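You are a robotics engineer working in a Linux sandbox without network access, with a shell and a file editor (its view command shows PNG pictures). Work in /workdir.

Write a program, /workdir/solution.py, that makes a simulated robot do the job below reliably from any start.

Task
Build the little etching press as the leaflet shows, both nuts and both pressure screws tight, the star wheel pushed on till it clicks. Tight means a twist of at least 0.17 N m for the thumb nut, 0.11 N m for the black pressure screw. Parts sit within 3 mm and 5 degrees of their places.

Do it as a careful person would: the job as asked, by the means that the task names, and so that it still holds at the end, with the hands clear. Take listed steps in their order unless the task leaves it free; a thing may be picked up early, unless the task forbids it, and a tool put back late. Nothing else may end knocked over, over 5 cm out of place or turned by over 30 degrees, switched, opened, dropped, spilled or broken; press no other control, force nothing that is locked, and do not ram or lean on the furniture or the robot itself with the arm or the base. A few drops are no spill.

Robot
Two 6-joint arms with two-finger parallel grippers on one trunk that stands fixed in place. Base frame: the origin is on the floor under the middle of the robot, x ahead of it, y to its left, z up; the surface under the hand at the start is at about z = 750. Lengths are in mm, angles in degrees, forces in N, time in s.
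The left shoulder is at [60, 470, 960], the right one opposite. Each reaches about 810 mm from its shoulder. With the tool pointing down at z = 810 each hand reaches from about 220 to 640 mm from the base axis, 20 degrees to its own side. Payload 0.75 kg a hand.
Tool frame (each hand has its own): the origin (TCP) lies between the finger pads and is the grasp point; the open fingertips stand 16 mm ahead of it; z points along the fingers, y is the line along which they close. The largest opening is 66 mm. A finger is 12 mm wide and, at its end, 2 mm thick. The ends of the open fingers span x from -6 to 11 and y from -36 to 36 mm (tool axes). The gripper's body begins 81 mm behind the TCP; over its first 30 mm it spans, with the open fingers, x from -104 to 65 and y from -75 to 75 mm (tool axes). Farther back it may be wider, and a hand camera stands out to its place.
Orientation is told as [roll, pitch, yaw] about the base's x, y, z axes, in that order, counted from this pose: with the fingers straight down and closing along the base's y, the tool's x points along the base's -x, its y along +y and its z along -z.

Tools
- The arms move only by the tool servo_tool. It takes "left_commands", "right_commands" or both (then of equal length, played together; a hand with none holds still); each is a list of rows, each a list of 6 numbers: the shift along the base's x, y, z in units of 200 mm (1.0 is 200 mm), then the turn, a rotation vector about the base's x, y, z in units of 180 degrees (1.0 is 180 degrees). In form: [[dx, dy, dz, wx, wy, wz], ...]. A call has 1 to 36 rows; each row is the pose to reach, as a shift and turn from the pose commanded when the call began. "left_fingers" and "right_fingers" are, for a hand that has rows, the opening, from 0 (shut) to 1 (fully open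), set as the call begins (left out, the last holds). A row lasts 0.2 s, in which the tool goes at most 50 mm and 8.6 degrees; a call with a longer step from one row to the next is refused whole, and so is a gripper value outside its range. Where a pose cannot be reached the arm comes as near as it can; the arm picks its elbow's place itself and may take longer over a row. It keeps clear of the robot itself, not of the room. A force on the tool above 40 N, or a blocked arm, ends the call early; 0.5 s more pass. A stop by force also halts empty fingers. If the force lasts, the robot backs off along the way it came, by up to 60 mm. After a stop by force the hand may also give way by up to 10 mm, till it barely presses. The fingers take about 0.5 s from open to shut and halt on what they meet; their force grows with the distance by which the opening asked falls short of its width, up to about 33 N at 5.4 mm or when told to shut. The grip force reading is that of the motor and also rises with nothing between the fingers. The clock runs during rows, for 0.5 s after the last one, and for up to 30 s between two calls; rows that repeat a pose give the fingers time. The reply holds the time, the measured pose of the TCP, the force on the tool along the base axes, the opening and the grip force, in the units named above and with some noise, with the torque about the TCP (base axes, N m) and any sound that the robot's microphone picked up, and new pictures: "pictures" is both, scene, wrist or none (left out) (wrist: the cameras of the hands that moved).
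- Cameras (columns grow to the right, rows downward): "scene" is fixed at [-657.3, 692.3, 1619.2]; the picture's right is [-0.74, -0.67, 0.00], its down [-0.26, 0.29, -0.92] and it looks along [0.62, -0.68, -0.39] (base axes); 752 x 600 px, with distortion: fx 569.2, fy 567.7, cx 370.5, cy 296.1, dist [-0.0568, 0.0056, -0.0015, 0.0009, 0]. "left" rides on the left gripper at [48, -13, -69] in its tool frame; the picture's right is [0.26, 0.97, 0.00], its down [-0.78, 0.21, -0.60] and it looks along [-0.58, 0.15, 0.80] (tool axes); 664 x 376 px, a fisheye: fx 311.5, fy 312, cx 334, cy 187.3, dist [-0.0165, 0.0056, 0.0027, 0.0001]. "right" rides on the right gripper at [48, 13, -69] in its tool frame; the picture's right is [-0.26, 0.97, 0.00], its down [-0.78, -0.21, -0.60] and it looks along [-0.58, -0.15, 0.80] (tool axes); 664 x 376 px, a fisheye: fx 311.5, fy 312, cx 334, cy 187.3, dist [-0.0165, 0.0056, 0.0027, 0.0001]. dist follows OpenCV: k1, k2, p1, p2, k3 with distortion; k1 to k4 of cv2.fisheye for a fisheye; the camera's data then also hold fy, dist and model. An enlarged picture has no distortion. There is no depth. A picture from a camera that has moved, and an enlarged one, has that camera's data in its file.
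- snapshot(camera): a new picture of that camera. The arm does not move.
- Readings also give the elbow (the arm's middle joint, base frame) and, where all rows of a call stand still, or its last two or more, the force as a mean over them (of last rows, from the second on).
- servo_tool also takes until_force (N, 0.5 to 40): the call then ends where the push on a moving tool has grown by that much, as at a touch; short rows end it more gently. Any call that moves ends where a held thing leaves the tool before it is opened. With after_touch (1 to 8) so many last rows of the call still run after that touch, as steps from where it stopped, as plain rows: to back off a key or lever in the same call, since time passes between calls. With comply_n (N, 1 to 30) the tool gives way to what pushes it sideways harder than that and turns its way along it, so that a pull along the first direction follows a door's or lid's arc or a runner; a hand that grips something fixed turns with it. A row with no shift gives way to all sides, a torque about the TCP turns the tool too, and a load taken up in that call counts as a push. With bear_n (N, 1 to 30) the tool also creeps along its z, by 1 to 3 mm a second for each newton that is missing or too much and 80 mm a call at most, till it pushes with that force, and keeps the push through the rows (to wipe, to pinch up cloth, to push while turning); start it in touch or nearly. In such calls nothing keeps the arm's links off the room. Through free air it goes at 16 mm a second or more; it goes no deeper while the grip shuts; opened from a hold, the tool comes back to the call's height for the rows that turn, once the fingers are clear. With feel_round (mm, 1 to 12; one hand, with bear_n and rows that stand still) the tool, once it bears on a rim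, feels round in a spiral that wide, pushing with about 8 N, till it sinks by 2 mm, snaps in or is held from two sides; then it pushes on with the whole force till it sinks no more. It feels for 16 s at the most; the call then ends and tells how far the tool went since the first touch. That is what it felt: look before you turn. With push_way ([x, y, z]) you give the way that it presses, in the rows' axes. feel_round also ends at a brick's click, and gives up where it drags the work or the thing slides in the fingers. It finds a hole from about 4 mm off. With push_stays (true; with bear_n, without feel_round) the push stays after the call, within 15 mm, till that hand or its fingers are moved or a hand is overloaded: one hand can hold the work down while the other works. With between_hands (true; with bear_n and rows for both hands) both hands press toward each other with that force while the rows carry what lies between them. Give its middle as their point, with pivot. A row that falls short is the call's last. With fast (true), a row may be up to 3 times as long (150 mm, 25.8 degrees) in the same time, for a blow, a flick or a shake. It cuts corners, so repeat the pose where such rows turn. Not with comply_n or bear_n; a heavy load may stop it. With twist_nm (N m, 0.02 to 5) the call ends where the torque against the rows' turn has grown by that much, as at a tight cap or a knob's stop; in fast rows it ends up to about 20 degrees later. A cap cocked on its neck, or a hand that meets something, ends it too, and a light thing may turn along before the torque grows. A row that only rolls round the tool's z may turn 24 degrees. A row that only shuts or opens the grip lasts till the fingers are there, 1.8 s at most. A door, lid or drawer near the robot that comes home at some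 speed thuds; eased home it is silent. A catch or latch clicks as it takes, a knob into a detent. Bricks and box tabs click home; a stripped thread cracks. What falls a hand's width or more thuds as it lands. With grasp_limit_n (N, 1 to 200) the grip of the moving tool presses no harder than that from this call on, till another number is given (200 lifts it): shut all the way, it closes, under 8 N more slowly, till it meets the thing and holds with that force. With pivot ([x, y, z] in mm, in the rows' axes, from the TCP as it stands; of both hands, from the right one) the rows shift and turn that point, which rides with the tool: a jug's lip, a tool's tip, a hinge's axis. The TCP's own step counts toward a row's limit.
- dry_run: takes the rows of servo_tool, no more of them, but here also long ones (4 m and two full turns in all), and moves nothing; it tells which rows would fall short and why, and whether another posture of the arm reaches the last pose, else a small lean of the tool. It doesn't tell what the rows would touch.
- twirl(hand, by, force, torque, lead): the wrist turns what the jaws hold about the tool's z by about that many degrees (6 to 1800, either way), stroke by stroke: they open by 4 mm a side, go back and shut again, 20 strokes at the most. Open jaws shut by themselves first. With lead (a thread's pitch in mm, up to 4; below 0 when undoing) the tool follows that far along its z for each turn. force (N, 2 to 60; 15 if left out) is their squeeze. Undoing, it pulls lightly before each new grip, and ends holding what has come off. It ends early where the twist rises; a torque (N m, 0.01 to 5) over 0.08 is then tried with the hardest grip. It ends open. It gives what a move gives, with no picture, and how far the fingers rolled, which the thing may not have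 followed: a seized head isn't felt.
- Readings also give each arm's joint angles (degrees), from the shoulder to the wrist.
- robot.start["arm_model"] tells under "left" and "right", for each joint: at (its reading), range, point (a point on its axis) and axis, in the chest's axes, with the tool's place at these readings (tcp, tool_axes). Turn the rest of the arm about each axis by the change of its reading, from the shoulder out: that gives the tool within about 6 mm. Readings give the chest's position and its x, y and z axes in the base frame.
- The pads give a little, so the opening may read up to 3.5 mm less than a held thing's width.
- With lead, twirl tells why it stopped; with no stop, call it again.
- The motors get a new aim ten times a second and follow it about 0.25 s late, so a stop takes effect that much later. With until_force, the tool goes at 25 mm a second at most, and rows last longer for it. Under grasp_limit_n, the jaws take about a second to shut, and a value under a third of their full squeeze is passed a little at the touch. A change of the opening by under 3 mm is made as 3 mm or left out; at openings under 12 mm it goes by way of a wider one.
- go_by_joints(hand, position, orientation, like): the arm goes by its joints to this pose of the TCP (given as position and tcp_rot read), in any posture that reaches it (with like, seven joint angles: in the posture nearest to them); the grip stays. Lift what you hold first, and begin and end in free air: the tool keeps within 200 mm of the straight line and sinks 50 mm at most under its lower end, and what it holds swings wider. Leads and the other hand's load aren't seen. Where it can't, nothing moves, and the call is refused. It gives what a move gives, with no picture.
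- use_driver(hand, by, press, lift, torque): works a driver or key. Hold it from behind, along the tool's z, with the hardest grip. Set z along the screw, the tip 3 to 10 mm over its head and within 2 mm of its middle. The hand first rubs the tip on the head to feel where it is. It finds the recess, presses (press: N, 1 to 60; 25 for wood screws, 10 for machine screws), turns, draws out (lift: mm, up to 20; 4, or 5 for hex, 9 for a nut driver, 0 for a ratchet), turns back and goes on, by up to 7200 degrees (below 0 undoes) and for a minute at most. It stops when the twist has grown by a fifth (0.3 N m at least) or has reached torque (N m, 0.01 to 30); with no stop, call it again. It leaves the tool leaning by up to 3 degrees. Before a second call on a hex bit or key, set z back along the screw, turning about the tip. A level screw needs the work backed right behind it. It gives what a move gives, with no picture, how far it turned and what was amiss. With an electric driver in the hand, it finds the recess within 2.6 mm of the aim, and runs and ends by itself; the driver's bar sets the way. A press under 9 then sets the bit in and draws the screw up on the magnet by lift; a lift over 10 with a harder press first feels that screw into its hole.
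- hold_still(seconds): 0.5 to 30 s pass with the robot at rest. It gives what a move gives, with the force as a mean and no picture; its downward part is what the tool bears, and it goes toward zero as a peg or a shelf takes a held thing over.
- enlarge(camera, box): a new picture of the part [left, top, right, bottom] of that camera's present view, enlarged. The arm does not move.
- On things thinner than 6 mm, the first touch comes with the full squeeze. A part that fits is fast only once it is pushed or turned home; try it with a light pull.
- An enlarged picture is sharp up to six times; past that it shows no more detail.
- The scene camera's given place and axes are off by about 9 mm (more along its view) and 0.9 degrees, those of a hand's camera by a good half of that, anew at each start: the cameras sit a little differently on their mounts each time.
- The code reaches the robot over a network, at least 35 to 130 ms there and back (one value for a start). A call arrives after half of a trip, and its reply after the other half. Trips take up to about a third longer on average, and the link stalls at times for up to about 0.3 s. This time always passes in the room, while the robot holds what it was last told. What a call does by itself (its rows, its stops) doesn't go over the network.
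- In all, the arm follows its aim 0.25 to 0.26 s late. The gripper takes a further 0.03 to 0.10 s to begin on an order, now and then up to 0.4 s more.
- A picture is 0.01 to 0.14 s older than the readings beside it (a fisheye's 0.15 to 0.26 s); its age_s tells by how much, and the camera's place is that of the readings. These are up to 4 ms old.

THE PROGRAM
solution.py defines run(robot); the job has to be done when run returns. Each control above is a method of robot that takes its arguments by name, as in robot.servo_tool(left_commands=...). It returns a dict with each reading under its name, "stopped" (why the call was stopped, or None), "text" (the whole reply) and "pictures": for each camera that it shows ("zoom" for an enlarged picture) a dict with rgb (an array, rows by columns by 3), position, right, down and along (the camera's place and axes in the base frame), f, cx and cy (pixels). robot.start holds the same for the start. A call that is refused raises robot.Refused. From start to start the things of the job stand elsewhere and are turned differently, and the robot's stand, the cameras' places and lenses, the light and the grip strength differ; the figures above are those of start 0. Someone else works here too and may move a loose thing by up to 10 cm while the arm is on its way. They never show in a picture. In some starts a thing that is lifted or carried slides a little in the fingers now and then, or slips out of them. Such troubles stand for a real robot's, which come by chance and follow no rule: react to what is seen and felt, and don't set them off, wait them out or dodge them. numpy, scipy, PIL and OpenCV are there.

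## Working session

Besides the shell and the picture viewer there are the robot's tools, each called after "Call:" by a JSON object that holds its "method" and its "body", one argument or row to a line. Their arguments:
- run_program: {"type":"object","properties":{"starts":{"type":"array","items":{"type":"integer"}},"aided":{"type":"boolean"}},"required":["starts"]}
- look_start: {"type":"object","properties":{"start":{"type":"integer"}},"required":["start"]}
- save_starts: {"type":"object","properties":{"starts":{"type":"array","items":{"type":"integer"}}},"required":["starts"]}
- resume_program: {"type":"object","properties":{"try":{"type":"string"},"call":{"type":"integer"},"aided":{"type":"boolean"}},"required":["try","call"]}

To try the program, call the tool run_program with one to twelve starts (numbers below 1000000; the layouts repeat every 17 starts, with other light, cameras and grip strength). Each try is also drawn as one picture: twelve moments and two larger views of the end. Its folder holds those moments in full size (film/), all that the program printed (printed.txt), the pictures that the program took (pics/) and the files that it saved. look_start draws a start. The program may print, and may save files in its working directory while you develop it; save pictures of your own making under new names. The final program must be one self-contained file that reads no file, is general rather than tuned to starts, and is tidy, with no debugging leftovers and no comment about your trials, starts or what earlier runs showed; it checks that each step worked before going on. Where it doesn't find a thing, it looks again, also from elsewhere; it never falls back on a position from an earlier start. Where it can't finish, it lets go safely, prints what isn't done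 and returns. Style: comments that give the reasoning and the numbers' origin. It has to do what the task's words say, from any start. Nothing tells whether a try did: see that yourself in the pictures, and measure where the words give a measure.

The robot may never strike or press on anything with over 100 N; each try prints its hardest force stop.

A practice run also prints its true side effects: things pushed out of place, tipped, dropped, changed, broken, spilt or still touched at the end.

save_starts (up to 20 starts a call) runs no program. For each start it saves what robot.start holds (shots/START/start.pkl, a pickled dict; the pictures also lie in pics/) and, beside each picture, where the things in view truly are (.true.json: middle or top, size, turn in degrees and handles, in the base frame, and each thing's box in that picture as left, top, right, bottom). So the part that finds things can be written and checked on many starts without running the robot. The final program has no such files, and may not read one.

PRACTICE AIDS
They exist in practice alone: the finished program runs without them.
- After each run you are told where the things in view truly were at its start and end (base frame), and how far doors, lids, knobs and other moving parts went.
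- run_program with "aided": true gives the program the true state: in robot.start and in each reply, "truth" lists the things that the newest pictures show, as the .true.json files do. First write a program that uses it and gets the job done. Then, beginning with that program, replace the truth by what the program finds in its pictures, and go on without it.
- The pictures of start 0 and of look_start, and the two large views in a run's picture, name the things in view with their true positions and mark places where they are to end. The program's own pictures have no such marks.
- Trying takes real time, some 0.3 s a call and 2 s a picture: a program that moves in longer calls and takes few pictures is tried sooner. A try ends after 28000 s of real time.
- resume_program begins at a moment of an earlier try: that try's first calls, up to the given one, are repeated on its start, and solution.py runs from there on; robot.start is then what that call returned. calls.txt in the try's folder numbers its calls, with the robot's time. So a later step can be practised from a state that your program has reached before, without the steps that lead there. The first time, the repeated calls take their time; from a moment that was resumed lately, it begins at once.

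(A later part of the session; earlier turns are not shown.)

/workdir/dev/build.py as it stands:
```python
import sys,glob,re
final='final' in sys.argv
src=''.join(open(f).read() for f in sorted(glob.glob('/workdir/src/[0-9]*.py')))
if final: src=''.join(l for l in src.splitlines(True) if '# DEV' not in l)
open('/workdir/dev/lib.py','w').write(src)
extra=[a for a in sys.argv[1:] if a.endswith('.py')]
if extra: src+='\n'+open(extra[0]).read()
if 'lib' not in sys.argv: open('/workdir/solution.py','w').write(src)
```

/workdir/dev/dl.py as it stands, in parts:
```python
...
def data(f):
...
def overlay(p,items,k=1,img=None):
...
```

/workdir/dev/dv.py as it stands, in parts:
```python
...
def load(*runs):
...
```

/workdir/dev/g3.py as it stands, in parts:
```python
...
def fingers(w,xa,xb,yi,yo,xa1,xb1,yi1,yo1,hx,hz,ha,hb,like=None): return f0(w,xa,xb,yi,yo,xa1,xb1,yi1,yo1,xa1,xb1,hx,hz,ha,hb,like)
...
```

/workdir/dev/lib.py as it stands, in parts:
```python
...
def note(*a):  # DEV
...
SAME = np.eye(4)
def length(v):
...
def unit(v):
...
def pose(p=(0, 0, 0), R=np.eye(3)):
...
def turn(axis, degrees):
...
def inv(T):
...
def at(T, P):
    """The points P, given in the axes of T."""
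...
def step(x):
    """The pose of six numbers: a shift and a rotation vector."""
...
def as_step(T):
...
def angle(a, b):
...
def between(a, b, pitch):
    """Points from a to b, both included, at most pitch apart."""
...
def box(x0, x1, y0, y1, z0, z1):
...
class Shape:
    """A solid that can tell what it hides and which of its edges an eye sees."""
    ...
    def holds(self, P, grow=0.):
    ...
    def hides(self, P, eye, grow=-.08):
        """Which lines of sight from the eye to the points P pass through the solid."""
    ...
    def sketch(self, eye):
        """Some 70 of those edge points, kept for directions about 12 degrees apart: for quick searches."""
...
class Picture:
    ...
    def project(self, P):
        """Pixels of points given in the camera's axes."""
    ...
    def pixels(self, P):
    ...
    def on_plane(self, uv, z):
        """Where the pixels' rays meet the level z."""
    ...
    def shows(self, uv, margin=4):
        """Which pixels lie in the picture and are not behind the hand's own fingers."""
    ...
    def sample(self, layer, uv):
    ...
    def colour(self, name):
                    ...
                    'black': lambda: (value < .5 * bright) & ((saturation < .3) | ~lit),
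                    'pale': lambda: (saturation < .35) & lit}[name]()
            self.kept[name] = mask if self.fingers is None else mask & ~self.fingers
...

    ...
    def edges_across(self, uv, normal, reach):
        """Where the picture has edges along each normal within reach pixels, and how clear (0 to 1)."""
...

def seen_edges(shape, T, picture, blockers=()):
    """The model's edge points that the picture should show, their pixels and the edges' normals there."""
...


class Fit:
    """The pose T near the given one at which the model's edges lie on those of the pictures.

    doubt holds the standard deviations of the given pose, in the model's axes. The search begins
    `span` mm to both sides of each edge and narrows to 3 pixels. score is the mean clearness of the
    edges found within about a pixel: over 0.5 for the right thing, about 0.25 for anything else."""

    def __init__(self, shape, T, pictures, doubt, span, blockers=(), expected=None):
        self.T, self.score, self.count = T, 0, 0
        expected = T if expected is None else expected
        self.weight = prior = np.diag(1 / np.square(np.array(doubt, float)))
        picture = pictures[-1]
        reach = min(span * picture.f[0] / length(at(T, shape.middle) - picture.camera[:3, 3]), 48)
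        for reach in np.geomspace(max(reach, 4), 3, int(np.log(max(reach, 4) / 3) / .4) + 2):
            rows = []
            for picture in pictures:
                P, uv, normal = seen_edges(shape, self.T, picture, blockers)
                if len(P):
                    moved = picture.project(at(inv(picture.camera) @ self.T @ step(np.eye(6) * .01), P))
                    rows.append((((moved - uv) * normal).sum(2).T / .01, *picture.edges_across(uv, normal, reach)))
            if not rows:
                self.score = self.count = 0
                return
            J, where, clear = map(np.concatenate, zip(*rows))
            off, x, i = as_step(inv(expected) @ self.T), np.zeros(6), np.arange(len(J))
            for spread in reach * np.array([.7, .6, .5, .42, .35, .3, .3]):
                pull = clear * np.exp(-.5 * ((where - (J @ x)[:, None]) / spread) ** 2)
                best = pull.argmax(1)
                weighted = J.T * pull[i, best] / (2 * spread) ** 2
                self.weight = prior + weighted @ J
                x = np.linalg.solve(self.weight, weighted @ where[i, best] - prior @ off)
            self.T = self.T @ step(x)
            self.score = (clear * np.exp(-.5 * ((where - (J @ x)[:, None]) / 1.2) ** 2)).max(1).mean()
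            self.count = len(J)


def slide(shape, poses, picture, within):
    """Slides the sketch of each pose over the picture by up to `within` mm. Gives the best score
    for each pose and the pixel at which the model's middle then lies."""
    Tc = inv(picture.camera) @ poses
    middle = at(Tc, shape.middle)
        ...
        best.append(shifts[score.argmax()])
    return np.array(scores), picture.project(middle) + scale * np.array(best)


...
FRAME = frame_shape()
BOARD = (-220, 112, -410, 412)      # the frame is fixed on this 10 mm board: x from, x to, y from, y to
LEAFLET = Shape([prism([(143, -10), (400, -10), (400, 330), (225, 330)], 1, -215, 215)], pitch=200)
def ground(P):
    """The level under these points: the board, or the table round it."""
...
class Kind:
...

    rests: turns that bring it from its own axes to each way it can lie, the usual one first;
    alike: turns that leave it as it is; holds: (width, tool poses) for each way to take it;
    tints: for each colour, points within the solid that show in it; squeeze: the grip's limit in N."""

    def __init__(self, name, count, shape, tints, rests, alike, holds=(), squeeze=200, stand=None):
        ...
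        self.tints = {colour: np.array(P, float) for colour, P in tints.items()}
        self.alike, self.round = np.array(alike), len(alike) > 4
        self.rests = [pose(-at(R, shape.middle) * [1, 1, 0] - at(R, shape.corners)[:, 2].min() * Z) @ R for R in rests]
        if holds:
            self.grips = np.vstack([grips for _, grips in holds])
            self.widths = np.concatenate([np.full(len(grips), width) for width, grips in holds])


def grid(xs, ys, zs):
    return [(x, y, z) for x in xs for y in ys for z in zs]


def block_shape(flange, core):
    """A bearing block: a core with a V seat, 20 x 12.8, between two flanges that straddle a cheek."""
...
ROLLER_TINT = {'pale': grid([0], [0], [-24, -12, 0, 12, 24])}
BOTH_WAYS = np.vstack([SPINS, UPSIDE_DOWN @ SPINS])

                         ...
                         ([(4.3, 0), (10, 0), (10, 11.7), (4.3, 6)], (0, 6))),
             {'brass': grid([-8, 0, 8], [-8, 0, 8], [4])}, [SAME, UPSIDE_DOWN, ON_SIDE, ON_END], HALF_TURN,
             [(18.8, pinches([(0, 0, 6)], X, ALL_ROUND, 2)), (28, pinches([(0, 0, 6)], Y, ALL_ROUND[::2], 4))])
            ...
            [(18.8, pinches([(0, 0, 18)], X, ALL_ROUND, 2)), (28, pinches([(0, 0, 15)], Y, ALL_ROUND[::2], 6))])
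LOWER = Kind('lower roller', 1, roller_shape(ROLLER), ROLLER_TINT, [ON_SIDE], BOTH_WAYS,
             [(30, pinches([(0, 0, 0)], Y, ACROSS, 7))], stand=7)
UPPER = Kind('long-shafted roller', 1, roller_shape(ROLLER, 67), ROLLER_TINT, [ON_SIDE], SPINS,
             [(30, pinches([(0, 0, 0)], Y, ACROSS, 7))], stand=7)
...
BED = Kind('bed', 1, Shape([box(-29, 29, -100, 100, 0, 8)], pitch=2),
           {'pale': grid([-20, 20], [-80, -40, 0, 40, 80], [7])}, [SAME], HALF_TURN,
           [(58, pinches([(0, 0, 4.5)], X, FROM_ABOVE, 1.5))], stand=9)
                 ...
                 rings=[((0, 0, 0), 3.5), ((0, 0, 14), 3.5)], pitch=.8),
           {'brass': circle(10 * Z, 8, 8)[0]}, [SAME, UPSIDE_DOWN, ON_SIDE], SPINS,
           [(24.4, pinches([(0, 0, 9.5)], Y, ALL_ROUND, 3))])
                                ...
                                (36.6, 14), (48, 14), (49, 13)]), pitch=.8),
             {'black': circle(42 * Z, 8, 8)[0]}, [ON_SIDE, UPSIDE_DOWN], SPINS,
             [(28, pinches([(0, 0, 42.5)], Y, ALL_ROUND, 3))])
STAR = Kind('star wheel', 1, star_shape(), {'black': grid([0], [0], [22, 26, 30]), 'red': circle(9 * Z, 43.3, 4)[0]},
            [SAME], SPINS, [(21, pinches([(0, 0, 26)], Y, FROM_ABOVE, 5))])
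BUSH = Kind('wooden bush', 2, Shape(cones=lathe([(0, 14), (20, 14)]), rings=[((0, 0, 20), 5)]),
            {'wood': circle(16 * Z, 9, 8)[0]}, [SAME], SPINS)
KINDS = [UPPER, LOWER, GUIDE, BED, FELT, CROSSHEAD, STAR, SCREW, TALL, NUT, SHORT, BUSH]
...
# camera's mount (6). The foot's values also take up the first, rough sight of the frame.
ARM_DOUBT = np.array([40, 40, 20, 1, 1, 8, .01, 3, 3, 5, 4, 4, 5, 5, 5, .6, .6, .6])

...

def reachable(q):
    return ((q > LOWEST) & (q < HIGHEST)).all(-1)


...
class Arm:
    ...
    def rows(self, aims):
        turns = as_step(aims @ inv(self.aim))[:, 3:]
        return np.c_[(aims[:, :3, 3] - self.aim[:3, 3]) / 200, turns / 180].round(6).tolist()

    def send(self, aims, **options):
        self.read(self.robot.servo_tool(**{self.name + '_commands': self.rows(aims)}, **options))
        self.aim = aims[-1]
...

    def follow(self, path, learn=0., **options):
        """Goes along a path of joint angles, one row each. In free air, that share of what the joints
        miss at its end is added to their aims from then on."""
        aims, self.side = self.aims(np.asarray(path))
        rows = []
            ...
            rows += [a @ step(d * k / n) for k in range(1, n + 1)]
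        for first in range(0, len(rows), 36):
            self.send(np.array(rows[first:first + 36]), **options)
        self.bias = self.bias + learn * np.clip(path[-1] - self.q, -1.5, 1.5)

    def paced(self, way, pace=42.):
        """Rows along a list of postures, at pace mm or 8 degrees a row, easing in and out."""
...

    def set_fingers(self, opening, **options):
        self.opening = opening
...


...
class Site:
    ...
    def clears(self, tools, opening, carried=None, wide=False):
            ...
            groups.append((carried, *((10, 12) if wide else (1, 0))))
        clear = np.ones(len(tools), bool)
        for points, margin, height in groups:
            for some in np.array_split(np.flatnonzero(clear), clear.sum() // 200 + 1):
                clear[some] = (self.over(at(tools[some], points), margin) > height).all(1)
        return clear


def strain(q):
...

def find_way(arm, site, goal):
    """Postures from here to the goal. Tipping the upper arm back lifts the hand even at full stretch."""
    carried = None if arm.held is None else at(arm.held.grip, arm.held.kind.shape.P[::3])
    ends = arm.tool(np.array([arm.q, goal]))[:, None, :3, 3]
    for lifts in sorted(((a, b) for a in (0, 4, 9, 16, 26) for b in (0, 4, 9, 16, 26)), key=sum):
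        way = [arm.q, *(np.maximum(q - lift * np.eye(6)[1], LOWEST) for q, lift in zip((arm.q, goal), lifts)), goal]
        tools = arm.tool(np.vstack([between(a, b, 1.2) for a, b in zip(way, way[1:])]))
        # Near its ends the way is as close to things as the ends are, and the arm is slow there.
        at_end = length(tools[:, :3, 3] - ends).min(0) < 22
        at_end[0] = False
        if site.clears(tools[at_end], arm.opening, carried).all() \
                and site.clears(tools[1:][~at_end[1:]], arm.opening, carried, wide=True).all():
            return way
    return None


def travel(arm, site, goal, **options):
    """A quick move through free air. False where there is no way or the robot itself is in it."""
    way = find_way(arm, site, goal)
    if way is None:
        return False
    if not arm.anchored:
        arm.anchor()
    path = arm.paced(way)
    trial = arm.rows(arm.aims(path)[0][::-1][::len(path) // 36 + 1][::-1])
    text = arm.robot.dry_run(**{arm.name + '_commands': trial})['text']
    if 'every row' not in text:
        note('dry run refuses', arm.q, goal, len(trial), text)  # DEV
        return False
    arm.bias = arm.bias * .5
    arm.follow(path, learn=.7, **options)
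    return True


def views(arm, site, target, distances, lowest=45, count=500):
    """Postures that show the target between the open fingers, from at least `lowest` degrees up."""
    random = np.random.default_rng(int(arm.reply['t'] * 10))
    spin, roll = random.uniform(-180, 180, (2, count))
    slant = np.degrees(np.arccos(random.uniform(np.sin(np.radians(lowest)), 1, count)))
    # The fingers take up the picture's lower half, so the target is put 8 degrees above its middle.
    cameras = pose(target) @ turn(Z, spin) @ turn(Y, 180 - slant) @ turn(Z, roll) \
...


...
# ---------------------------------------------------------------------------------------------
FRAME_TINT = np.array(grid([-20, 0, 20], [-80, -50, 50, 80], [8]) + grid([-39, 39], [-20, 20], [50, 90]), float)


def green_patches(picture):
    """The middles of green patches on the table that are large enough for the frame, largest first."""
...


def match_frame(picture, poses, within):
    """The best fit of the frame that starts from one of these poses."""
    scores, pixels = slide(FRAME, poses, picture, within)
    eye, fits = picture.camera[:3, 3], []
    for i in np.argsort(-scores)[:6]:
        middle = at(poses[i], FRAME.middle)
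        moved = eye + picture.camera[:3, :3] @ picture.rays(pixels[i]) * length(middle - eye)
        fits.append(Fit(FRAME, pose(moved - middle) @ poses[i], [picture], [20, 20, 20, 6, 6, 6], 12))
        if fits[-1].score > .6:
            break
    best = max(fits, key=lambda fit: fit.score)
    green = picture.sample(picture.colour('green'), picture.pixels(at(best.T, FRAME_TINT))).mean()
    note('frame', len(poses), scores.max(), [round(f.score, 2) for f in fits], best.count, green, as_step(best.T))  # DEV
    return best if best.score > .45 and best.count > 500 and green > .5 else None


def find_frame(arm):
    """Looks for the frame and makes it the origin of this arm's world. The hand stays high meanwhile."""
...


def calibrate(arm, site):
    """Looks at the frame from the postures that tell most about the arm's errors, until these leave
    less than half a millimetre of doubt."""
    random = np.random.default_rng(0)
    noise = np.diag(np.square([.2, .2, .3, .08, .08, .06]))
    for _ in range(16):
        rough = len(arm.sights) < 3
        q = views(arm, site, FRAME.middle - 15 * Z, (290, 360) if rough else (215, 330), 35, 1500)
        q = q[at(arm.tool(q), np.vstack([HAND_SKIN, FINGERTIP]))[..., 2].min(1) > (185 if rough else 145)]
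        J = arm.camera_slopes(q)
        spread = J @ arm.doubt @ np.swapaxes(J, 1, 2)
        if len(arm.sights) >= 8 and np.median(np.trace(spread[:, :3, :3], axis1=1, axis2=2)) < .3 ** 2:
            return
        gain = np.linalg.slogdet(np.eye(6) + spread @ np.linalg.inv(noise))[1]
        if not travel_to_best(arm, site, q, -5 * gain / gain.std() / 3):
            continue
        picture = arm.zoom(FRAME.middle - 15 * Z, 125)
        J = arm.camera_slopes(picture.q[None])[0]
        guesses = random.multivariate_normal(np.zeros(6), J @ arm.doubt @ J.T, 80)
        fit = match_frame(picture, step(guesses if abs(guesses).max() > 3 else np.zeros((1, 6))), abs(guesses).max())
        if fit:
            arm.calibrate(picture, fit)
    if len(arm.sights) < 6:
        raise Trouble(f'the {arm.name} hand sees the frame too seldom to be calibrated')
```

```bash
cd /workdir; grep -h 'dry run' runs/014_*/notes.txt | grep -o '(row.*' | sed 's/[0-9.]\+/N/g' | sort | uniq -c | sort -rn | head
python - <<'E'
s=open('src/20_pictures.py').read()
a=s.index('class Fit:');b=s.index('def slide(')
s=s[:a]+'''class Fit:
    """The pose T near the given one at which the model's edges lie on those of the pictures.

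    doubt holds the standard deviations of the expected pose (shift of its middle, turn), along `axes`.
    The search begins `span` mm to both sides of each edge and narrows to 3 pixels. score is the mean
    clearness of the edges found within about a pixel: over 0.5 for the right thing, about 0.3 for
    anything else. evidence also counts their length, to choose between models."""

    def __init__(self, shape, T, pictures, doubt, span, blockers=(), expected=None, axes=SAME):
        self.T, self.score, self.count, self.evidence = T, 0, 0, 0
        expected = T if expected is None else expected
        R = (inv(axes) @ expected)[:3, :3]
        A = np.block([[R, R @ np.cross(np.eye(3), np.radians(shape.middle)).T], [0 * R, R]]) / np.c_[doubt]
        self.weight = prior = A.T @ A
        picture = pictures[-1]
        reach = min(span * picture.f[0] / length(at(T, shape.middle) - picture.camera[:3, 3]), 48)
        for reach in np.geomspace(max(reach, 4), 3, int(np.log(max(reach, 4) / 3) / .4) + 2):
            rows = []
            for picture in pictures:
                P, uv, normal = seen_edges(shape, self.T, picture, blockers)
                if len(P):
                    moved = picture.project(at(inv(picture.camera) @ self.T @ NUDGES, P))
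                    rows.append((((moved - uv) * normal).sum(2).T / .01, *picture.edges_across(uv, normal, reach)))
            if not rows:
                self.score = self.count = self.evidence = 0
                return
            J, where, clear = map(np.concatenate, zip(*rows))
            off, x, i = as_step(inv(expected) @ self.T), np.zeros(6), np.arange(len(J))
            for spread in reach * np.array([.7, .6, .5, .42, .35, .3, .3]):
                pull = clear * np.exp(-.5 * ((where - (J @ x)[:, None]) / spread) ** 2)
                best = pull.argmax(1)
                weighted = J.T * pull[i, best] / (2 * spread) ** 2
                self.weight = prior + weighted @ J
                x = np.linalg.solve(self.weight, weighted @ where[i, best] - prior @ off)
            self.T = self.T @ step(x)
            self.score = (clear * np.exp(-.5 * ((where - (J @ x)[:, None]) / 1.2) ** 2)).max(1).mean()
            self.count = len(J)
            self.evidence = (self.score - .3) * self.count * shape.pitch


'''+s[b:]
s=s.replace('''def seen_edges(''','''NUDGES = step(np.eye(6) * .01)


def seen_edges(''')
s=s.replace('''    """Slides the sketch of each pose over the picture by up to `within` mm. Gives the best score
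    for each pose and the pixel at which the model's middle then lies."""''','''    """Slides the sketch of each pose over the picture by up to `within` mm. Gives the best scores and
    the poses, shifted on their level to where they score so, best first."""''')
s=s.replace('''    return np.array(scores), picture.project(middle) + scale * np.array(best)
''','''    middles, order = at(poses, shape.middle), np.argsort(scores)[::-1]
    found = picture.on_plane(picture.project(middle) + scale * np.array(best), middles[:, 2])
    return np.array(scores)[order], (pose(found - middles) @ poses)[order]
''')
s=s.replace("'pale': lambda: (saturation < .35) & lit","'pale': lambda: saturation < .45")
open('src/20_pictures.py','w').write(s)

s=open('src/40_arm.py').read()
s=s.replace("4, 4, 5, 5, 5, .6, .6, .6])","4, 4, 5, 5, 12, .6, .6, .6])")
s=s.replace('''        turns = as_step(aims @ inv(self.aim))[:, 3:]
''','''        turns = as_step(aims @ inv(self.aim))[:, 3:]
        for before, w in zip(turns, turns[1:]):     # past half a turn, count on instead of jumping back
            w -= 360 * unit(w) * (length(w - before) > 180)
''')
s=s.replace('''    def follow(self, path, learn=0., **options):
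        """Goes along a path of joint angles, one row each. In free air, that share of what the joints
        miss at its end is added to their aims from then on."""
        aims, self.side = self.aims(np.asarray(path))''','''    def follow(self, path, rest=0, learn=0., **options):
        """Goes along a path of joint angles, one row each, and rests for some rows: the soft joints
        take a second to come to a stand. In free air, the share `learn` of what they then miss is
        added to their aims from there on."""
        aims, self.side = self.aims(np.array([*path] + [path[-1]] * rest))''')
s=s.replace('''        for first in range(0, len(rows), 36):
            self.send(np.array(rows[first:first + 36]), **options)
''','''        while rows:
            n = np.argmax(np.r_[length(np.array(self.rows(np.array(rows[:36])))[:, 3:]) > .9, True])
            self.send(np.array(rows[:n]), **options)
            rows = rows[n:]
''')
a=s.index('    def paced(');b=s.index('    def set_fingers')
s=s[:a]+'''    def glide(self, T, pace=6., rest=1, learn=0., **options):
        """A slow move in a straight line, at pace mm a row."""
        here = self.tool()
        d = as_step(inv(here) @ T)
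        n = int(max(length(d[:3]) / pace, length(d[3:]) / 4)) + 1
        path = self.joints(here @ step(np.outer(np.arange(1, n + 1) / n, d)))
        if not reachable(path, 4).all() or abs(path[0] - self.q).max() > 45:
            raise Trouble(f'the {self.name} arm cannot reach that far')
        self.follow(path, rest, learn, **options)

'''+s[b:]
s=s.replace('''def reachable(q):
    return ((q > LOWEST) & (q < HIGHEST)).all(-1)
''','''def reachable(q, slack=0):
    return ((q > LOWEST - slack) & (q < HIGHEST + slack)).all(-1)


def paced(a, b, pace):
    """Rows from one posture to another, at pace mm or 8 degrees a row, easing in and out."""
    dense = between(a, b, 1.5)
    d = as_step(inv(forward(dense[:-1])) @ forward(dense[1:]))
    time = np.r_[0, np.cumsum(np.maximum(length(d[:, :3]) / pace, length(d[:, 3:]) / 8) + 1e-9)]
    n = int(time[-1] + 2.2)
    speeds = np.minimum(1, np.minimum(np.arange(n) + 1, np.arange(n, 0, -1) - .5) / 2)
    ticks = np.cumsum(speeds) / speeds.sum() * time[-1]
    return np.stack([np.interp(ticks, time, column) for column in dense.T], 1)
''')
s=s.replace('''    def send(self, aims, **options):
''','''    def send(self, aims, **options):
''')
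open('src/40_arm.py','w').write(s)

s=open('src/50_site.py').read()
a=s.index('def find_way(');b=s.index('def views(')
s=s[:a]+'''def find_way(arm, site, goal):
    """Rows from here to the goal: slowly up, quickly across, slowly down. Up means tipping the upper
    arm back, which lifts the hand even at full stretch."""
    carried = None if arm.held is None else at(arm.held.grip, arm.held.kind.shape.P[::3])

    def clear(a, b, wide):
        return site.clears(arm.tool(between(a, b, 1.2 if wide else .5)[1:]), arm.opening, carried, wide).all()

    def tops(q):
        """The postures over q that have room all round, as far as the way up is free."""
        found = []
        for lift in (0, 2, 4, 7, 10, 14, 19, 26):
            top = np.maximum(q - lift * np.eye(6)[1], np.minimum(LOWEST, q))
            if site.clears(arm.tool(top[None]), arm.opening, carried, wide=True)[0]:
                if not found and lift and not clear(q, top, False):
                    break
                found.append((lift, top))
        return found

    downs = tops(goal)
    pairs = [(i + j, a, b) for i, a in tops(arm.q) for j, b in downs]
    for _, a, b in sorted(pairs, key=lambda pair: pair[0]):
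        if clear(a, b, True):
            legs = [paced(*leg) for leg in ((arm.q, a, 24), (a, b, 42), (b, goal, 20)) if any(leg[0] != leg[1])]
            return np.vstack(legs + [goal])
    return None


def travel(arm, site, goal, **options):
    """A move through free air. False where there is no way or the robot itself is in it."""
    path = find_way(arm, site, goal)
    if path is None:
        note('no way', arm.q, goal)  # DEV
        return False
    if not arm.anchored and site.clears(arm.tool()[None], arm.opening, wide=True)[0]:
        arm.anchor()
    trial = arm.rows(arm.aims(path)[0][::-1][::len(path) // 36 + 1][::-1])
    text = arm.robot.dry_run(**{arm.name + '_commands': trial})['text']
    if 'every row' not in text:
        note('dry run refuses', arm.q, goal, len(trial), text)  # DEV
        return False
    arm.bias = arm.bias * .5
    arm.follow(path, rest=4, learn=.7, **options)
    return True


'''+s[b:]
s=s.replace('''        clear = np.ones(len(tools), bool)
        for points, margin, height in groups:
            for some in np.array_split(np.flatnonzero(clear), clear.sum() // 200 + 1):
                clear[some] = (self.over(at(tools[some], points), margin) > height).all(1)
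''','''        clear = np.ones(len(tools), bool)
        for points, margin, height in groups:
            for some in np.array_split(np.flatnonzero(clear), clear.sum() // 200 + 1):
                P = at(tools[some], points)
                # Quick moves also stay over the tallest loose part, wherever someone may have put it.
                clear[some] = ((self.over(P, margin) > height) & (P[..., 2] > (48 if wide else -10))).all(1)
''')
a=s.index('FRAME_TINT =');b=s.index('def green_patches')
s=s[:a]+s[b:]
a=s.index('def match_frame');b=s.index('def find_frame')
s=s[:a]+'''def match_frame(picture, poses, within):
    """The fit of the frame that starts from one of these poses, if there is a sure one."""
    fits = []
    for T in [poses[0], *slide(FRAME, poses, picture, within)[1][:5]]:
        for span in (4, 10):
            fit = Fit(FRAME, T, [picture], [20, 20, 20, 6, 6, 6], span)
            fits.append(Fit(FRAME, fit.T, [picture], [20, 20, 20, 6, 6, 6], 2.5))
        best = max(fits, key=lambda fit: fit.score)
        if best.score > .72:
            break
    note('frame', len(poses), [round(float(f.score), 2) for f in fits], best.count, as_step(best.T))  # DEV
    return best if best.score > .62 and best.count > 500 else None


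'''+s[b:]
a=s.index('def calibrate(arm, site)')
s=s[:a]+'''def calibrate(arm, site):
    """Looks at the frame from the postures that tell most about the arm's errors. Nine such sights
    leave about 0.3 mm of doubt."""
    random = np.random.default_rng(0)
    noise = np.diag(np.square([.2, .2, .3, .08, .08, .06]))
    tried = [arm.q]
    while len(arm.sights) < 9 and len(tried) < 20:
        rough = len(arm.sights) < 3
        q = views(arm, site, FRAME.middle - 15 * Z, (290, 400) if rough else (215, 380), 42, 2000)
        q = q[at(arm.tool(q), np.vstack([HAND_SKIN, FINGERTIP]))[..., 2].min(1) > (185 if rough else 145)]
        J = arm.camera_slopes(q)
        gain = np.linalg.slogdet(np.eye(6) + J @ arm.doubt @ np.swapaxes(J, 1, 2) @ np.linalg.inv(noise))[1]
        again = np.exp(-effort(q[:, None], np.array(tried)) ** 2).sum(1)
        moved = len(q) and travel_to_best(arm, site, q, 5 * again - 2.5 * gain / (gain.std() + 1e-9))
        tried.append(arm.q)
        if moved:
            picture = arm.zoom(FRAME.middle - 15 * Z, 125)
            J = arm.camera_slopes(picture.q[None])[0]
            guesses = np.vstack([np.zeros(6), random.multivariate_normal(np.zeros(6), J @ arm.doubt @ J.T, 80)])
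            fit = match_frame(picture, step(guesses), abs(guesses).max())
            if fit:
                arm.calibrate(picture, fit)
    if len(arm.sights) < 6:
        raise Trouble(f'the {arm.name} hand sees the frame too seldom to be calibrated')
'''
open('src/50_site.py','w').write(s)

s=open('src/30_models.py').read()
s=s.replace('''    rests: turns that bring it from its own axes to each way it can lie, the usual one first;
''','''    rests: for each way it can lie, the turn from its own axes and the yaw after which that repeats;
''')
s=s.replace('''        self.alike, self.round = np.array(alike), len(alike) > 4
        self.rests = [pose(-at(R, shape.middle) * [1, 1, 0] - at(R, shape.corners)[:, 2].min() * Z) @ R for R in rests]
''','''        self.alike, self.round = np.array(alike), len(alike) > 4
        self.rests = [(pose(-at(R, shape.middle) * [1, 1, 0] - at(R, shape.corners)[:, 2].min() * Z) @ R, period)
                      for R, period in rests]
''')
s=s.replace('''            self.widths = np.concatenate([np.full(len(grips), width) for width, grips in holds])
''','''            self.widths = np.concatenate([np.full(len(grips), width) for width, grips in holds])
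            free = [not shape.holds(at(grip, HAND_SKIN), 5).any() for grip in self.grips]
            self.grips, self.widths = self.grips[free], self.widths[free]

    def lying(self, pitch):
        """Its poses on a level at the origin, at yaws this far apart."""
        return np.vstack([turn(Z, np.arange(0, period, pitch)) @ T for T, period in self.rests])
''')
s=s.replace("[SAME, UPSIDE_DOWN, ON_SIDE, ON_END], HALF_TURN","BLOCK_RESTS, HALF_TURN")
s=s.replace("BOTH_WAYS = np","BLOCK_RESTS = [(SAME, 180), (UPSIDE_DOWN, 180), (ON_SIDE, 360), (ON_END, 360)]\nBOTH_WAYS = np")
s=s.replace("[ON_SIDE], BOTH_WAYS","[(ON_SIDE, 180)], BOTH_WAYS").replace("[ON_SIDE], SPINS","[(ON_SIDE, 360)], SPINS")
s=s.replace("[SAME], HALF_TURN","[(SAME, 180)], HALF_TURN")
s=s.replace("[SAME, UPSIDE_DOWN, ON_SIDE], SPINS","[(SAME, 1), (UPSIDE_DOWN, 1), (ON_SIDE, 360)], SPINS")
s=s.replace("[ON_SIDE, UPSIDE_DOWN], SPINS","[(ON_SIDE, 360), (UPSIDE_DOWN, 1)], SPINS")
s=s.replace("            [SAME], SPINS, [(21","            [(SAME, 90)], SPINS, [(21").replace("[0]}, [SAME], SPINS)","[0]}, [(SAME, 1)], SPINS)")
open('src/30_models.py','w').write(s)
E
cat > src/60_search.py <<'E'


# ---------------------------------------------------------------------------------------------
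# Finding the loose parts and keeping track of them.
# ---------------------------------------------------------------------------------------------
class Part:
    def __init__(self, kind, T):
        self.kind, self.T = kind, T
        self.grip, self.seated = None, False        # grip: its pose in the tool's axes while it is held

    def middle(self):
        return at(self.T, self.kind.shape.middle)

    def covers(self, P, grow=3):
        return self.kind.shape.holds(at(inv(self.T), np.atleast_2d(P)), grow)

    def meets(self, other):
        inner = at(other.T, .8 * other.kind.shape.corners + .2 * other.kind.shape.middle)
        return self.covers(inner, 0).mean() > .1 or self.covers(other.middle(), 0)[0]


def tinted(kind, T, picture):
    """Whether the picture has the kind's colours where the part would be."""
    for colour, points in kind.tints.items():
        uv = picture.pixels(at(T, points))
        uv = uv[picture.shows(uv)]
        if len(uv) == 0 or picture.sample(picture.colour(colour), uv).mean() < .35:
            return False
    return True


def in_view(shape, T, picture, blockers=()):
    """The share of the shape's edges that the picture shows."""
    P = at(T, shape.sketch(at(inv(T), picture.camera[:3, 3]))[0])
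    seen = picture.shows(picture.pixels(P))
    for other, place in blockers:
        seen &= ~other.hides(at(inv(place), P), at(inv(place), picture.camera[:3, 3]))
    return seen.mean()


def on_table(P):
    """Where a part could lie: within a hand's width of the board, and not behind the leaflet."""
    x, y = P[..., 0], abs(P[..., 1])
    return (x > BOARD[0] - 130) & (x < np.where(y > 215, 300, 143)) & (y < 640)


def guesses(kind, spot, picture, within):
    """The likeliest poses of such a part near the spot, with their scores, best first."""
    poses = kind.lying(7.5 if kind.shape.radius > 40 else 15)
    levels = np.unique(ground(spot + np.array(grid([-15, 15], [-15, 15], [0]))))
    if len(levels) > 1 and kind.stand is None:      # it may hang over the board's edge
        random = np.random.default_rng(0)
        tilts = step(random.normal(size=(120, 6)) * [0, 0, 0, 13, 13, 0])
        poses = np.vstack([poses, tilts @ poses[random.integers(len(poses), size=120)]])
    poses = np.vstack([pose(spot * [1, 1, 0] + z * Z) @ poses for z in levels + (kind.stand or 0) * (levels == 0)])
    return slide(kind.shape, poses, picture, within)


def fit_lying(kind, T, picture, span, blockers=()):
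    """Fits a part that lies on something. Near the board's edge it may be well tilted."""
    at_edge = np.ptp(ground(at(T, kind.shape.corners * 1.3))) > 0
    doubt = [10, 10, 4, 10, 10, 10] if at_edge else [10, 10, 4 if kind.stand else 1.5, 1.5, 1.5, 10]
    return Fit(kind.shape, T, [picture], doubt, span, blockers)


def seeds(picture, kinds):
    """Spots worth a closer look, each with the kinds that could lie there."""
    eye = picture.camera[:3, 3]
    found = []
    for colour in ('red', 'brass', 'black', 'green', 'wood'):
        mask = cv2.morphologyEx(picture.colour(colour).astype(np.uint8), cv2.MORPH_CLOSE, np.ones((3, 3)))
        _, _, stats, centres = cv2.connectedComponentsWithStats(cv2.morphologyEx(mask, cv2.MORPH_OPEN, np.ones((5, 5))))
        spots = picture.on_plane(centres[1:], 10)
        for spot, area in zip(spots, stats[1:, 4] * (length(spots - eye) / picture.f[0]) ** 2):
            rivals = [k for k in KINDS if list(k.tints)[0] == colour and 90 < area < 3 * k.shape.radius ** 2 + 300]
            if set(rivals) & set(kinds):
                found.append((spot, rivals))
    # Steel and felt have no colour to go by, so their outlines are tried all over the picture.
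    pale = [k for k in KINDS if 'pale' in k.tints]
    cells = np.array(grid(range(-330, 300, 60), range(-630, 640, 60), [15.]))
    cells = cells[picture.shows(picture.pixels(cells), 20) & (length(cells - eye) < 430) & on_table(cells)]
    for kind in [k for k in pale if k in kinds]:
        hits = sorted(((s[0], T[0]) for s, T in (guesses(kind, cell, picture, 36) for cell in cells)),
                      key=lambda hit: -hit[0])
        for _, T in hits[:kind.count + 2]:
            fit = fit_lying(kind, T, picture, 7)
            if fit.score > .5 and tinted(kind, fit.T, picture):
                found.append((at(fit.T, kind.shape.middle), pale))
    return [(spot, rivals) for spot, rivals in found if on_table(spot) and length(spot - eye) < 470]


class Bench:
    """The two arms, and all that is known to stand before them."""

    def __init__(self, robot):
        self.arms = [Arm(robot, 'left'), Arm(robot, 'right')]
        self.parts, self.stands = [], []

    def solids(self, without=None):
        return [(FRAME, SAME)] + [(p.kind.shape, p.T) for p in self.parts if p is not without and p.grip is None]

    def site(self, without=None):
        return Site(self.solids(without) + [(LEAFLET, SAME)] + self.stands)

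    def blockers(self, part, picture):
        """The solids that may hide some of the part."""
        eye, shape = picture.camera[:3, 3], part.kind.shape
        sight = between(part.middle(), eye, 15)
        return [(other, T) for other, T in self.solids(part)
                if length(sight - at(T, other.middle)).min() < other.radius + shape.radius]

    def missing(self):
        return [k for k in KINDS if sum(p.kind is k for p in self.parts) < k.count]

    def use(self, arm):
        """Takes the other arm out of this one's way."""
        for other in self.arms:
            if other is not arm:
                park(other, self.site())
        return arm

    def identify(self, arm, spot, rivals):
        """Has a closer look at the spot and notes the part that explains it best, if any does."""
        picture = arm.zoom(spot, max(k.shape.radius for k in rivals) + 22)
        best = None
        for kind in rivals:
            scores, poses = guesses(kind, spot, picture, 16 + kind.shape.radius / 4)
            for T in poses[:4][scores[:4] > .3]:
                part = Part(kind, T)
                fit = fit_lying(kind, T, picture, 4, self.blockers(part, picture)[:1])
                part.T, part.fit = fit.T, fit
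                if fit.score > .45 and tinted(kind, fit.T, picture) and (best is None or fit.evidence > best.fit.evidence):
                    best = part
        note('identify', spot, [k.name[:5] for k in rivals], best and (best.kind.name, best.middle(), round(float(best.fit.score), 2), int(best.fit.evidence), round(float(in_view(best.kind.shape, best.T, picture)), 2)))  # DEV
        if best is None or in_view(best.kind.shape, best.T, picture) < .9:
            return
        known = [p for p in self.parts if p.grip is None and (p.meets(best) or best.meets(p))]
        if any(p.seated or fit_lying(p.kind, p.T, picture, 3).evidence > .95 * best.fit.evidence for p in known):
            return
        self.parts = [p for p in self.parts if p not in known] + [best]

    def scan(self, arm, picture, kinds):
        """Looks through a picture for parts of these kinds that are not yet known."""
        done = []
        for spot, rivals in seeds(picture, kinds):
            sight = between(spot, spot + 45 * unit(picture.camera[:3, 3] - spot), 3)
            if not (any(p.covers(sight).any() and p.kind in rivals for p in self.parts if p.grip is None)
                    or FRAME.holds(sight, 2).any() or any(length(spot - s) < 15 and r == rivals for s, r in done)):
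                done.append((spot, rivals))
                self.identify(arm, spot, rivals)

    def survey(self, shift=0):
        """Each hand looks over its side of the table."""
        site = Site(self.solids() + [(LEAFLET, SAME)])
        spots = np.array([(x, y, 0.) for k, y in enumerate(np.arange(-480, 481, 160) + shift)
                          for x in (-180, 50)[::(-1) ** k]])
        nearest = np.argmin([length(spots - arm.told_foot[:3, 3]) for arm in self.arms], 0)
        for k, arm in enumerate(self.arms):
            self.use(arm)
            for spot in spots[nearest == k][::(-1) ** k]:
                q = views(arm, site, spot, (260, 320), 45, 2000)
                q = q[at(arm.tool(q), np.vstack([HAND_SKIN, FINGERTIP]))[..., 2].min(1) > 140]
                cameras = arm.camera(q)
                if travel_to_best(arm, site, q, angle(cameras[:, :3, 2], -Z) / 8):
                    self.scan(arm, arm.snapshot(), KINDS)
E
cat > dev/x_survey.py <<'E'
def run(robot):
    b=Bench(robot);arms=b.arms
    high=Site([(Shape([box(-499,399,-849,849,0,140)],pitch=900),SAME)])
    for a in arms: a.told_foot=pose((-500,0,-755))@a.shoulder
    site=Site([(FRAME,SAME),(LEAFLET,SAME)])
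    for a,o in zip(arms[::-1],arms):
        park(o,high);find_frame(a);calibrate(a,site);note(a.name,a.reply['t'],len(a.sights),a.errors)
    b.survey()
    for p in b.parts: note(p.kind.name,p.middle(),p.fit.score,p.fit.evidence)
    pickle.dump((robot.start,{a.name:(a.told_foot,a.errors) for a in arms},[(p.kind.name,p.T,p.middle(),p.fit.score) for p in b.parts]),open('survey.pkl','wb'))
E
cd dev; python build.py x_survey.py; cat > s1.py <<'E'
from dl import *
import lib,truth
lib.note=lambda *a:print(*a)
run=sys.argv[1];k=int(run.split('start')[1])
start,cal,out=pickle.load(open(f'../runs/{run}/survey.pkl','rb'))
class R: pass
R.start=start
b=Bench(R);A={a.name:a for a in b.arms}
for h in A: A[h].told_foot,A[h].errors=cal[h]
import copy
for h,d,w in out:
    a=A[h];p=a.picture(d);a.q=p.q
    def zoom(m,r,p=p):
        z=copy.copy(p);z.kept={};z.rgb=cv2.resize(p.rgb,None,fx=2,fy=2,interpolation=cv2.INTER_CUBIC);z.size=p.size*2;z.f=p.f*2;z.centre=p.centre*2+.5;z.fingers=cv2.resize(p.fingers.astype(np.uint8),None,fx=2,fy=2)>0;return z
    a.zoom=zoom;t=time.time();b.scan(a,p,KINDS);print('--',h,time.time()-t)
for p in b.parts: print(p.kind.name,p.middle(),p.fit.score)
E
python s1.py 013_start7 2>&1 | cut -c1-200 | tail -90
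```

```text
     67 (row N: joint N at its end (N is at the shoulder); short by N mm and N degrees; another posture of the arm reaches the last pose)
     40 (row N: the arm is stretched; short by N mm and N degrees; another posture of the arm reaches the last pose)
-- left 4.181532144546509
identify [-164.11  408.27   10.  ] ['star ', 'press'] None
identify [-67.88 182.26  10.  ] ['star ', 'press'] None
identify [ -60.16 -175.     10.  ] ['star ', 'press'] None
identify [-70.72 278.51  10.  ] ['star ', 'press'] None
identify [-20.99 -47.95  10.  ] ['star ', 'press'] None
identify [-84.4  342.85  10.  ] ['star ', 'press'] None
identify [-96.72  83.22  10.  ] ['woode'] ('wooden bush', array([-106.48,   82.93,    9.95]), 0.52, 16, 0.39)
identify [-58.09 201.98  16.63] ['long-', 'lower', 'guide', 'bed', 'felt'] ('lower roller', array([-68.82, 202.23,  15.88]), 0.65, 199, 1.0)
identify [-117.3   234.02   16.71] ['long-', 'lower', 'guide', 'bed', 'felt'] ('long-shafted roller', array([-79.32, 202.28,  16.04]), 0.67, 195, 0.93)
-- left 3.1302785873413086
identify [-124.31 -102.9    10.  ] ['tall '] ('tall bearing block', array([-126.81, -111.11,    8.77]), 0.49, 78, 1.0)
identify [-154.63 -116.84   10.  ] ['star '] None
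identify [-139.86    3.09   10.  ] ['star ', 'press'] None
identify [-70.29 183.15  10.  ] ['star ', 'press'] None
identify [-70.52 280.19  10.  ] ['star ', 'press'] None
identify [-80.14 344.8   10.  ] ['star ', 'press'] None
identify [-73.24  70.87  10.  ] ['star ', 'press'] None
identify [-30.09 -26.18  10.  ] ['star ', 'press'] None
identify [-102.51   85.11   10.  ] ['woode'] None
identify [ 56.31 276.13   2.27] ['long-', 'lower', 'guide', 'bed', 'felt'] ('bed', array([ 56.52, 276.06,   1.29]), 0.58, 183, 0.9)
identify [ 50.59 238.03  19.76] ['long-', 'lower', 'guide', 'bed', 'felt'] ('bed', array([ 57.33, 279.83,   0.03]), 0.75, 290, 0.91)
-- left 3.3908333778381348
identify [-106.67   84.94   10.  ] ['thumb', 'short'] ('short bearing block', array([-106.32,   81.45,    6.  ]), 0.62, 93, 0.76)
identify [ -9.04 240.22  10.  ] ['thumb', 'short'] ('short bearing block', array([ -6.52, 240.86,   4.55]), 0.59, 134, 1.0)
identify [-77.26 181.51  10.  ] ['star ', 'press'] None
identify [-63.69  69.74  10.  ] ['star ', 'press'] None
identify [ 18.35 239.59  10.  ] ['star ', 'press'] None
identify [ 19.05 220.95  10.  ] ['star ', 'press'] None
identify [ 5.69 57.91 10.  ] ['cross'] ('crosshead', array([-20.62,  67.94,  10.81]), 0.48, 108, 0.9)
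identify [-106.93   85.65   10.  ] ['woode'] None
identify [ -0.92 236.2   10.  ] ['woode'] None
identify [107.88  60.92  10.  ] ['woode'] None
identify [-77.62 290.22  12.16] ['long-', 'lower', 'guide', 'bed', 'felt'] ('guide roller', array([-78.29, 289.63,  13.43]), 0.55, 87, 1.0)
identify [ 52.75 280.85   8.43] ['long-', 'lower', 'guide', 'bed', 'felt'] ('bed', array([ 55.64, 280.21,   4.32]), 0.9, 341, 0.79)
identify [-252.36  244.42    1.22] ['long-', 'lower', 'guide', 'bed', 'felt'] ('bed', array([-258.81,  289.86,  -17.48]), 0.74, 315, 1.0)
identify [ 50.48 236.32  13.59] ['long-', 'lower', 'guide', 'bed', 'felt'] ('bed', array([ 55.6 , 276.09,   4.36]), 0.87, 329, 0.79)
identify [-287.33  192.96    1.16] ['long-', 'lower', 'guide', 'bed', 'felt'] ('bed', array([-289.68,  234.49,   -6.78]), 0.48, 129, 1.0)
-- left 5.585687160491943
identify [-80.97 273.16  10.  ] ['star ', 'press'] None
identify [ 17.91 277.99  10.  ] ['star ', 'press'] None
identify [ -8.27 246.04  10.  ] ['woode'] None
identify [ 58.53 425.85  10.  ] ['woode'] None
identify [-75.33 355.66   9.09] ['long-', 'lower', 'guide', 'bed', 'felt'] ('guide roller', array([-75.9 , 356.02,  10.72]), 0.64, 114, 1.0)
identify [ 60.98 280.44  10.68] ['long-', 'lower', 'guide', 'bed', 'felt'] ('bed', array([ 51.77, 280.94,  10.58]), 0.49, 131, 0.84)
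identify [-249.88  362.67    7.81] ['long-', 'lower', 'guide', 'bed', 'felt'] ('bed', array([-256.16,  321.8 ,  -11.41]), 0.57, 194, 1.0)
identify [ 47.48 326.16  17.84] ['long-', 'lower', 'guide', 'bed', 'felt'] ('bed', array([ 53.21, 287.35,   9.94]), 0.68, 246, 0.89)
-- left 3.5999362468719482
identify [-55.01 249.56  10.  ] ['star '] None
identify [-99.5  88.9  10. ] ['woode'] None
identify [ -3.55 245.14  10.  ] ['woode'] None
identify [ 54.31 326.5   23.  ] ['long-', 'lower', 'guide', 'bed', 'felt'] ('bed', array([ 57.27, 280.53,   3.96]), 0.87, 256, 0.56)
-- left 2.34792160987854
identify [-68.08 343.05  10.  ] ['star ', 'press'] None
identify [-71.64 372.45  10.  ] ['star ', 'press'] None
identify [-80.61 309.23  10.  ] ['star ', 'press'] None
identify [-38.58 368.72  10.  ] ['star ', 'press'] None
identify [-70.44 224.91  10.  ] ['star ', 'press'] None
identify [112.82 499.7   10.  ] ['woode'] None
identify [-130.25  397.15    7.79] ['long-', 'lower', 'guide', 'bed', 'felt'] ('bed', array([-132.  ,  391.92,   -6.25]), 0.58, 127, 0.59)
-- left 2.1372227668762207
identify [ 19.76 360.04  10.  ] ['star ', 'press'] None
identify [-90.03 516.45  10.  ] ['woode'] None
identify [-316.98  374.11   -5.36] ['long-', 'lower', 'guide', 'bed', 'felt'] ('felt', array([-316.27,  380.64,   -4.19]), 0.59, 144, 0.96)
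-- left 1.219611644744873
thumb nut [-129.62 -362.94    5.9 ] 0.8234512706150917
bed [-262.36   29.03  -22.8 ] 0.6618067545469805
tall bearing block [ -40.81 -416.4     3.57] 0.5347695406714076
short bearing block [  52.27 -414.8     9.08] 0.49028820374500404
pressure screw [72.67 19.29 13.9 ] 0.692511719561186
pressure screw [  33.33 -352.57    8.29] 0.6079152353145757
crosshead [ -54.26 -294.16   12.02] 0.7025974071176848
long-shafted roller [ -69.53 -201.27   16.6 ] 0.5881049293569011
thumb nut [ -79.39 -373.11    9.03] 0.5928500551724437
thumb nut [  -6.27 -373.12    8.85] 0.5429094991207064
star wheel [  56.83 -247.53   11.92] 0.5826635798711209
pressure screw [-227.73 -479.24    2.54] 0.48463578038144
bed [-262.01 -219.24  -22.13] 0.7191596828621087
short bearing block [  81.35 -426.76   -0.51] 0.45963083979233504
thumb nut [  66.41 -432.99   -2.91] 0.548428277266607
short bearing block [-106.18   80.28    5.46] 0.6615159020836745
lower roller [-68.82 202.23  15.88] 0.6521501413565517
tall bearing block [-126.81 -111.11    8.77] 0.48971407061759614
bed [ 56.52 276.06   1.29] 0.5820433359773531
short bearing block [ -6.52 240.86   4.55] 0.5931310728255822
crosshead [-20.62  67.94  10.81] 0.4845257126214871
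guide roller [-78.29 289.63  13.43] 0.552386622800199
bed [-258.81  289.86  -17.48] 0.7363792946002623
guide roller [-75.9  356.02  10.72] 0.6355278410689889
felt [-316.27  380.64   -4.19] 0.5911341848970418
```

```bash
cd /workdir/dev; cat > x_survey.py <<'E'
def run(robot):
    b=Bench(robot);arms=b.arms
    high=Site([(Shape([box(-499,399,-849,849,0,140)],pitch=900),SAME)])
    for a in arms: a.told_foot=pose((-500,0,-755))@a.shoulder
    site=Site([(FRAME,SAME),(LEAFLET,SAME)])
    for a,o in zip(arms[::-1],arms):
        park(o,high);find_frame(a);calibrate(a,site);note(a.name,a.reply['t'],len(a.sights),a.errors)
    import sys;sys.path.insert(0,'/workdir/dev');import truth
    TH=truth.things(int(os.getcwd().split('start')[-1]));out=[]
    def scan(arm,p,kinds):
        zs=[]
        for t in TH:
            if p.shows(p.pixels(t['w']),25) and length(t['w']-p.camera[:3,3])<420:
                z=arm.zoom(t['w'],{'bed':126,'pad':90,'ler':95,'ead':80,'eel':72}.get(t['name'][-3:],50));z.kept={};z.rgb=cv2.imencode('.png',z.rgb)[1];z.fingers=np.packbits(z.fingers);zs.append((t,z))
        out.append((arm.name,p,zs))
    b.scan=scan
    b.survey()
    note(arms[1].reply['t'])
    pickle.dump((robot.start,{a.name:(a.told_foot,a.errors) for a in arms},[(h,vars(p),[(t,vars(z)) for t,z in zs]) for h,p,zs in out]),open('survey.pkl','wb'))
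E
python build.py x_survey.py
```

```text
(no output)
```

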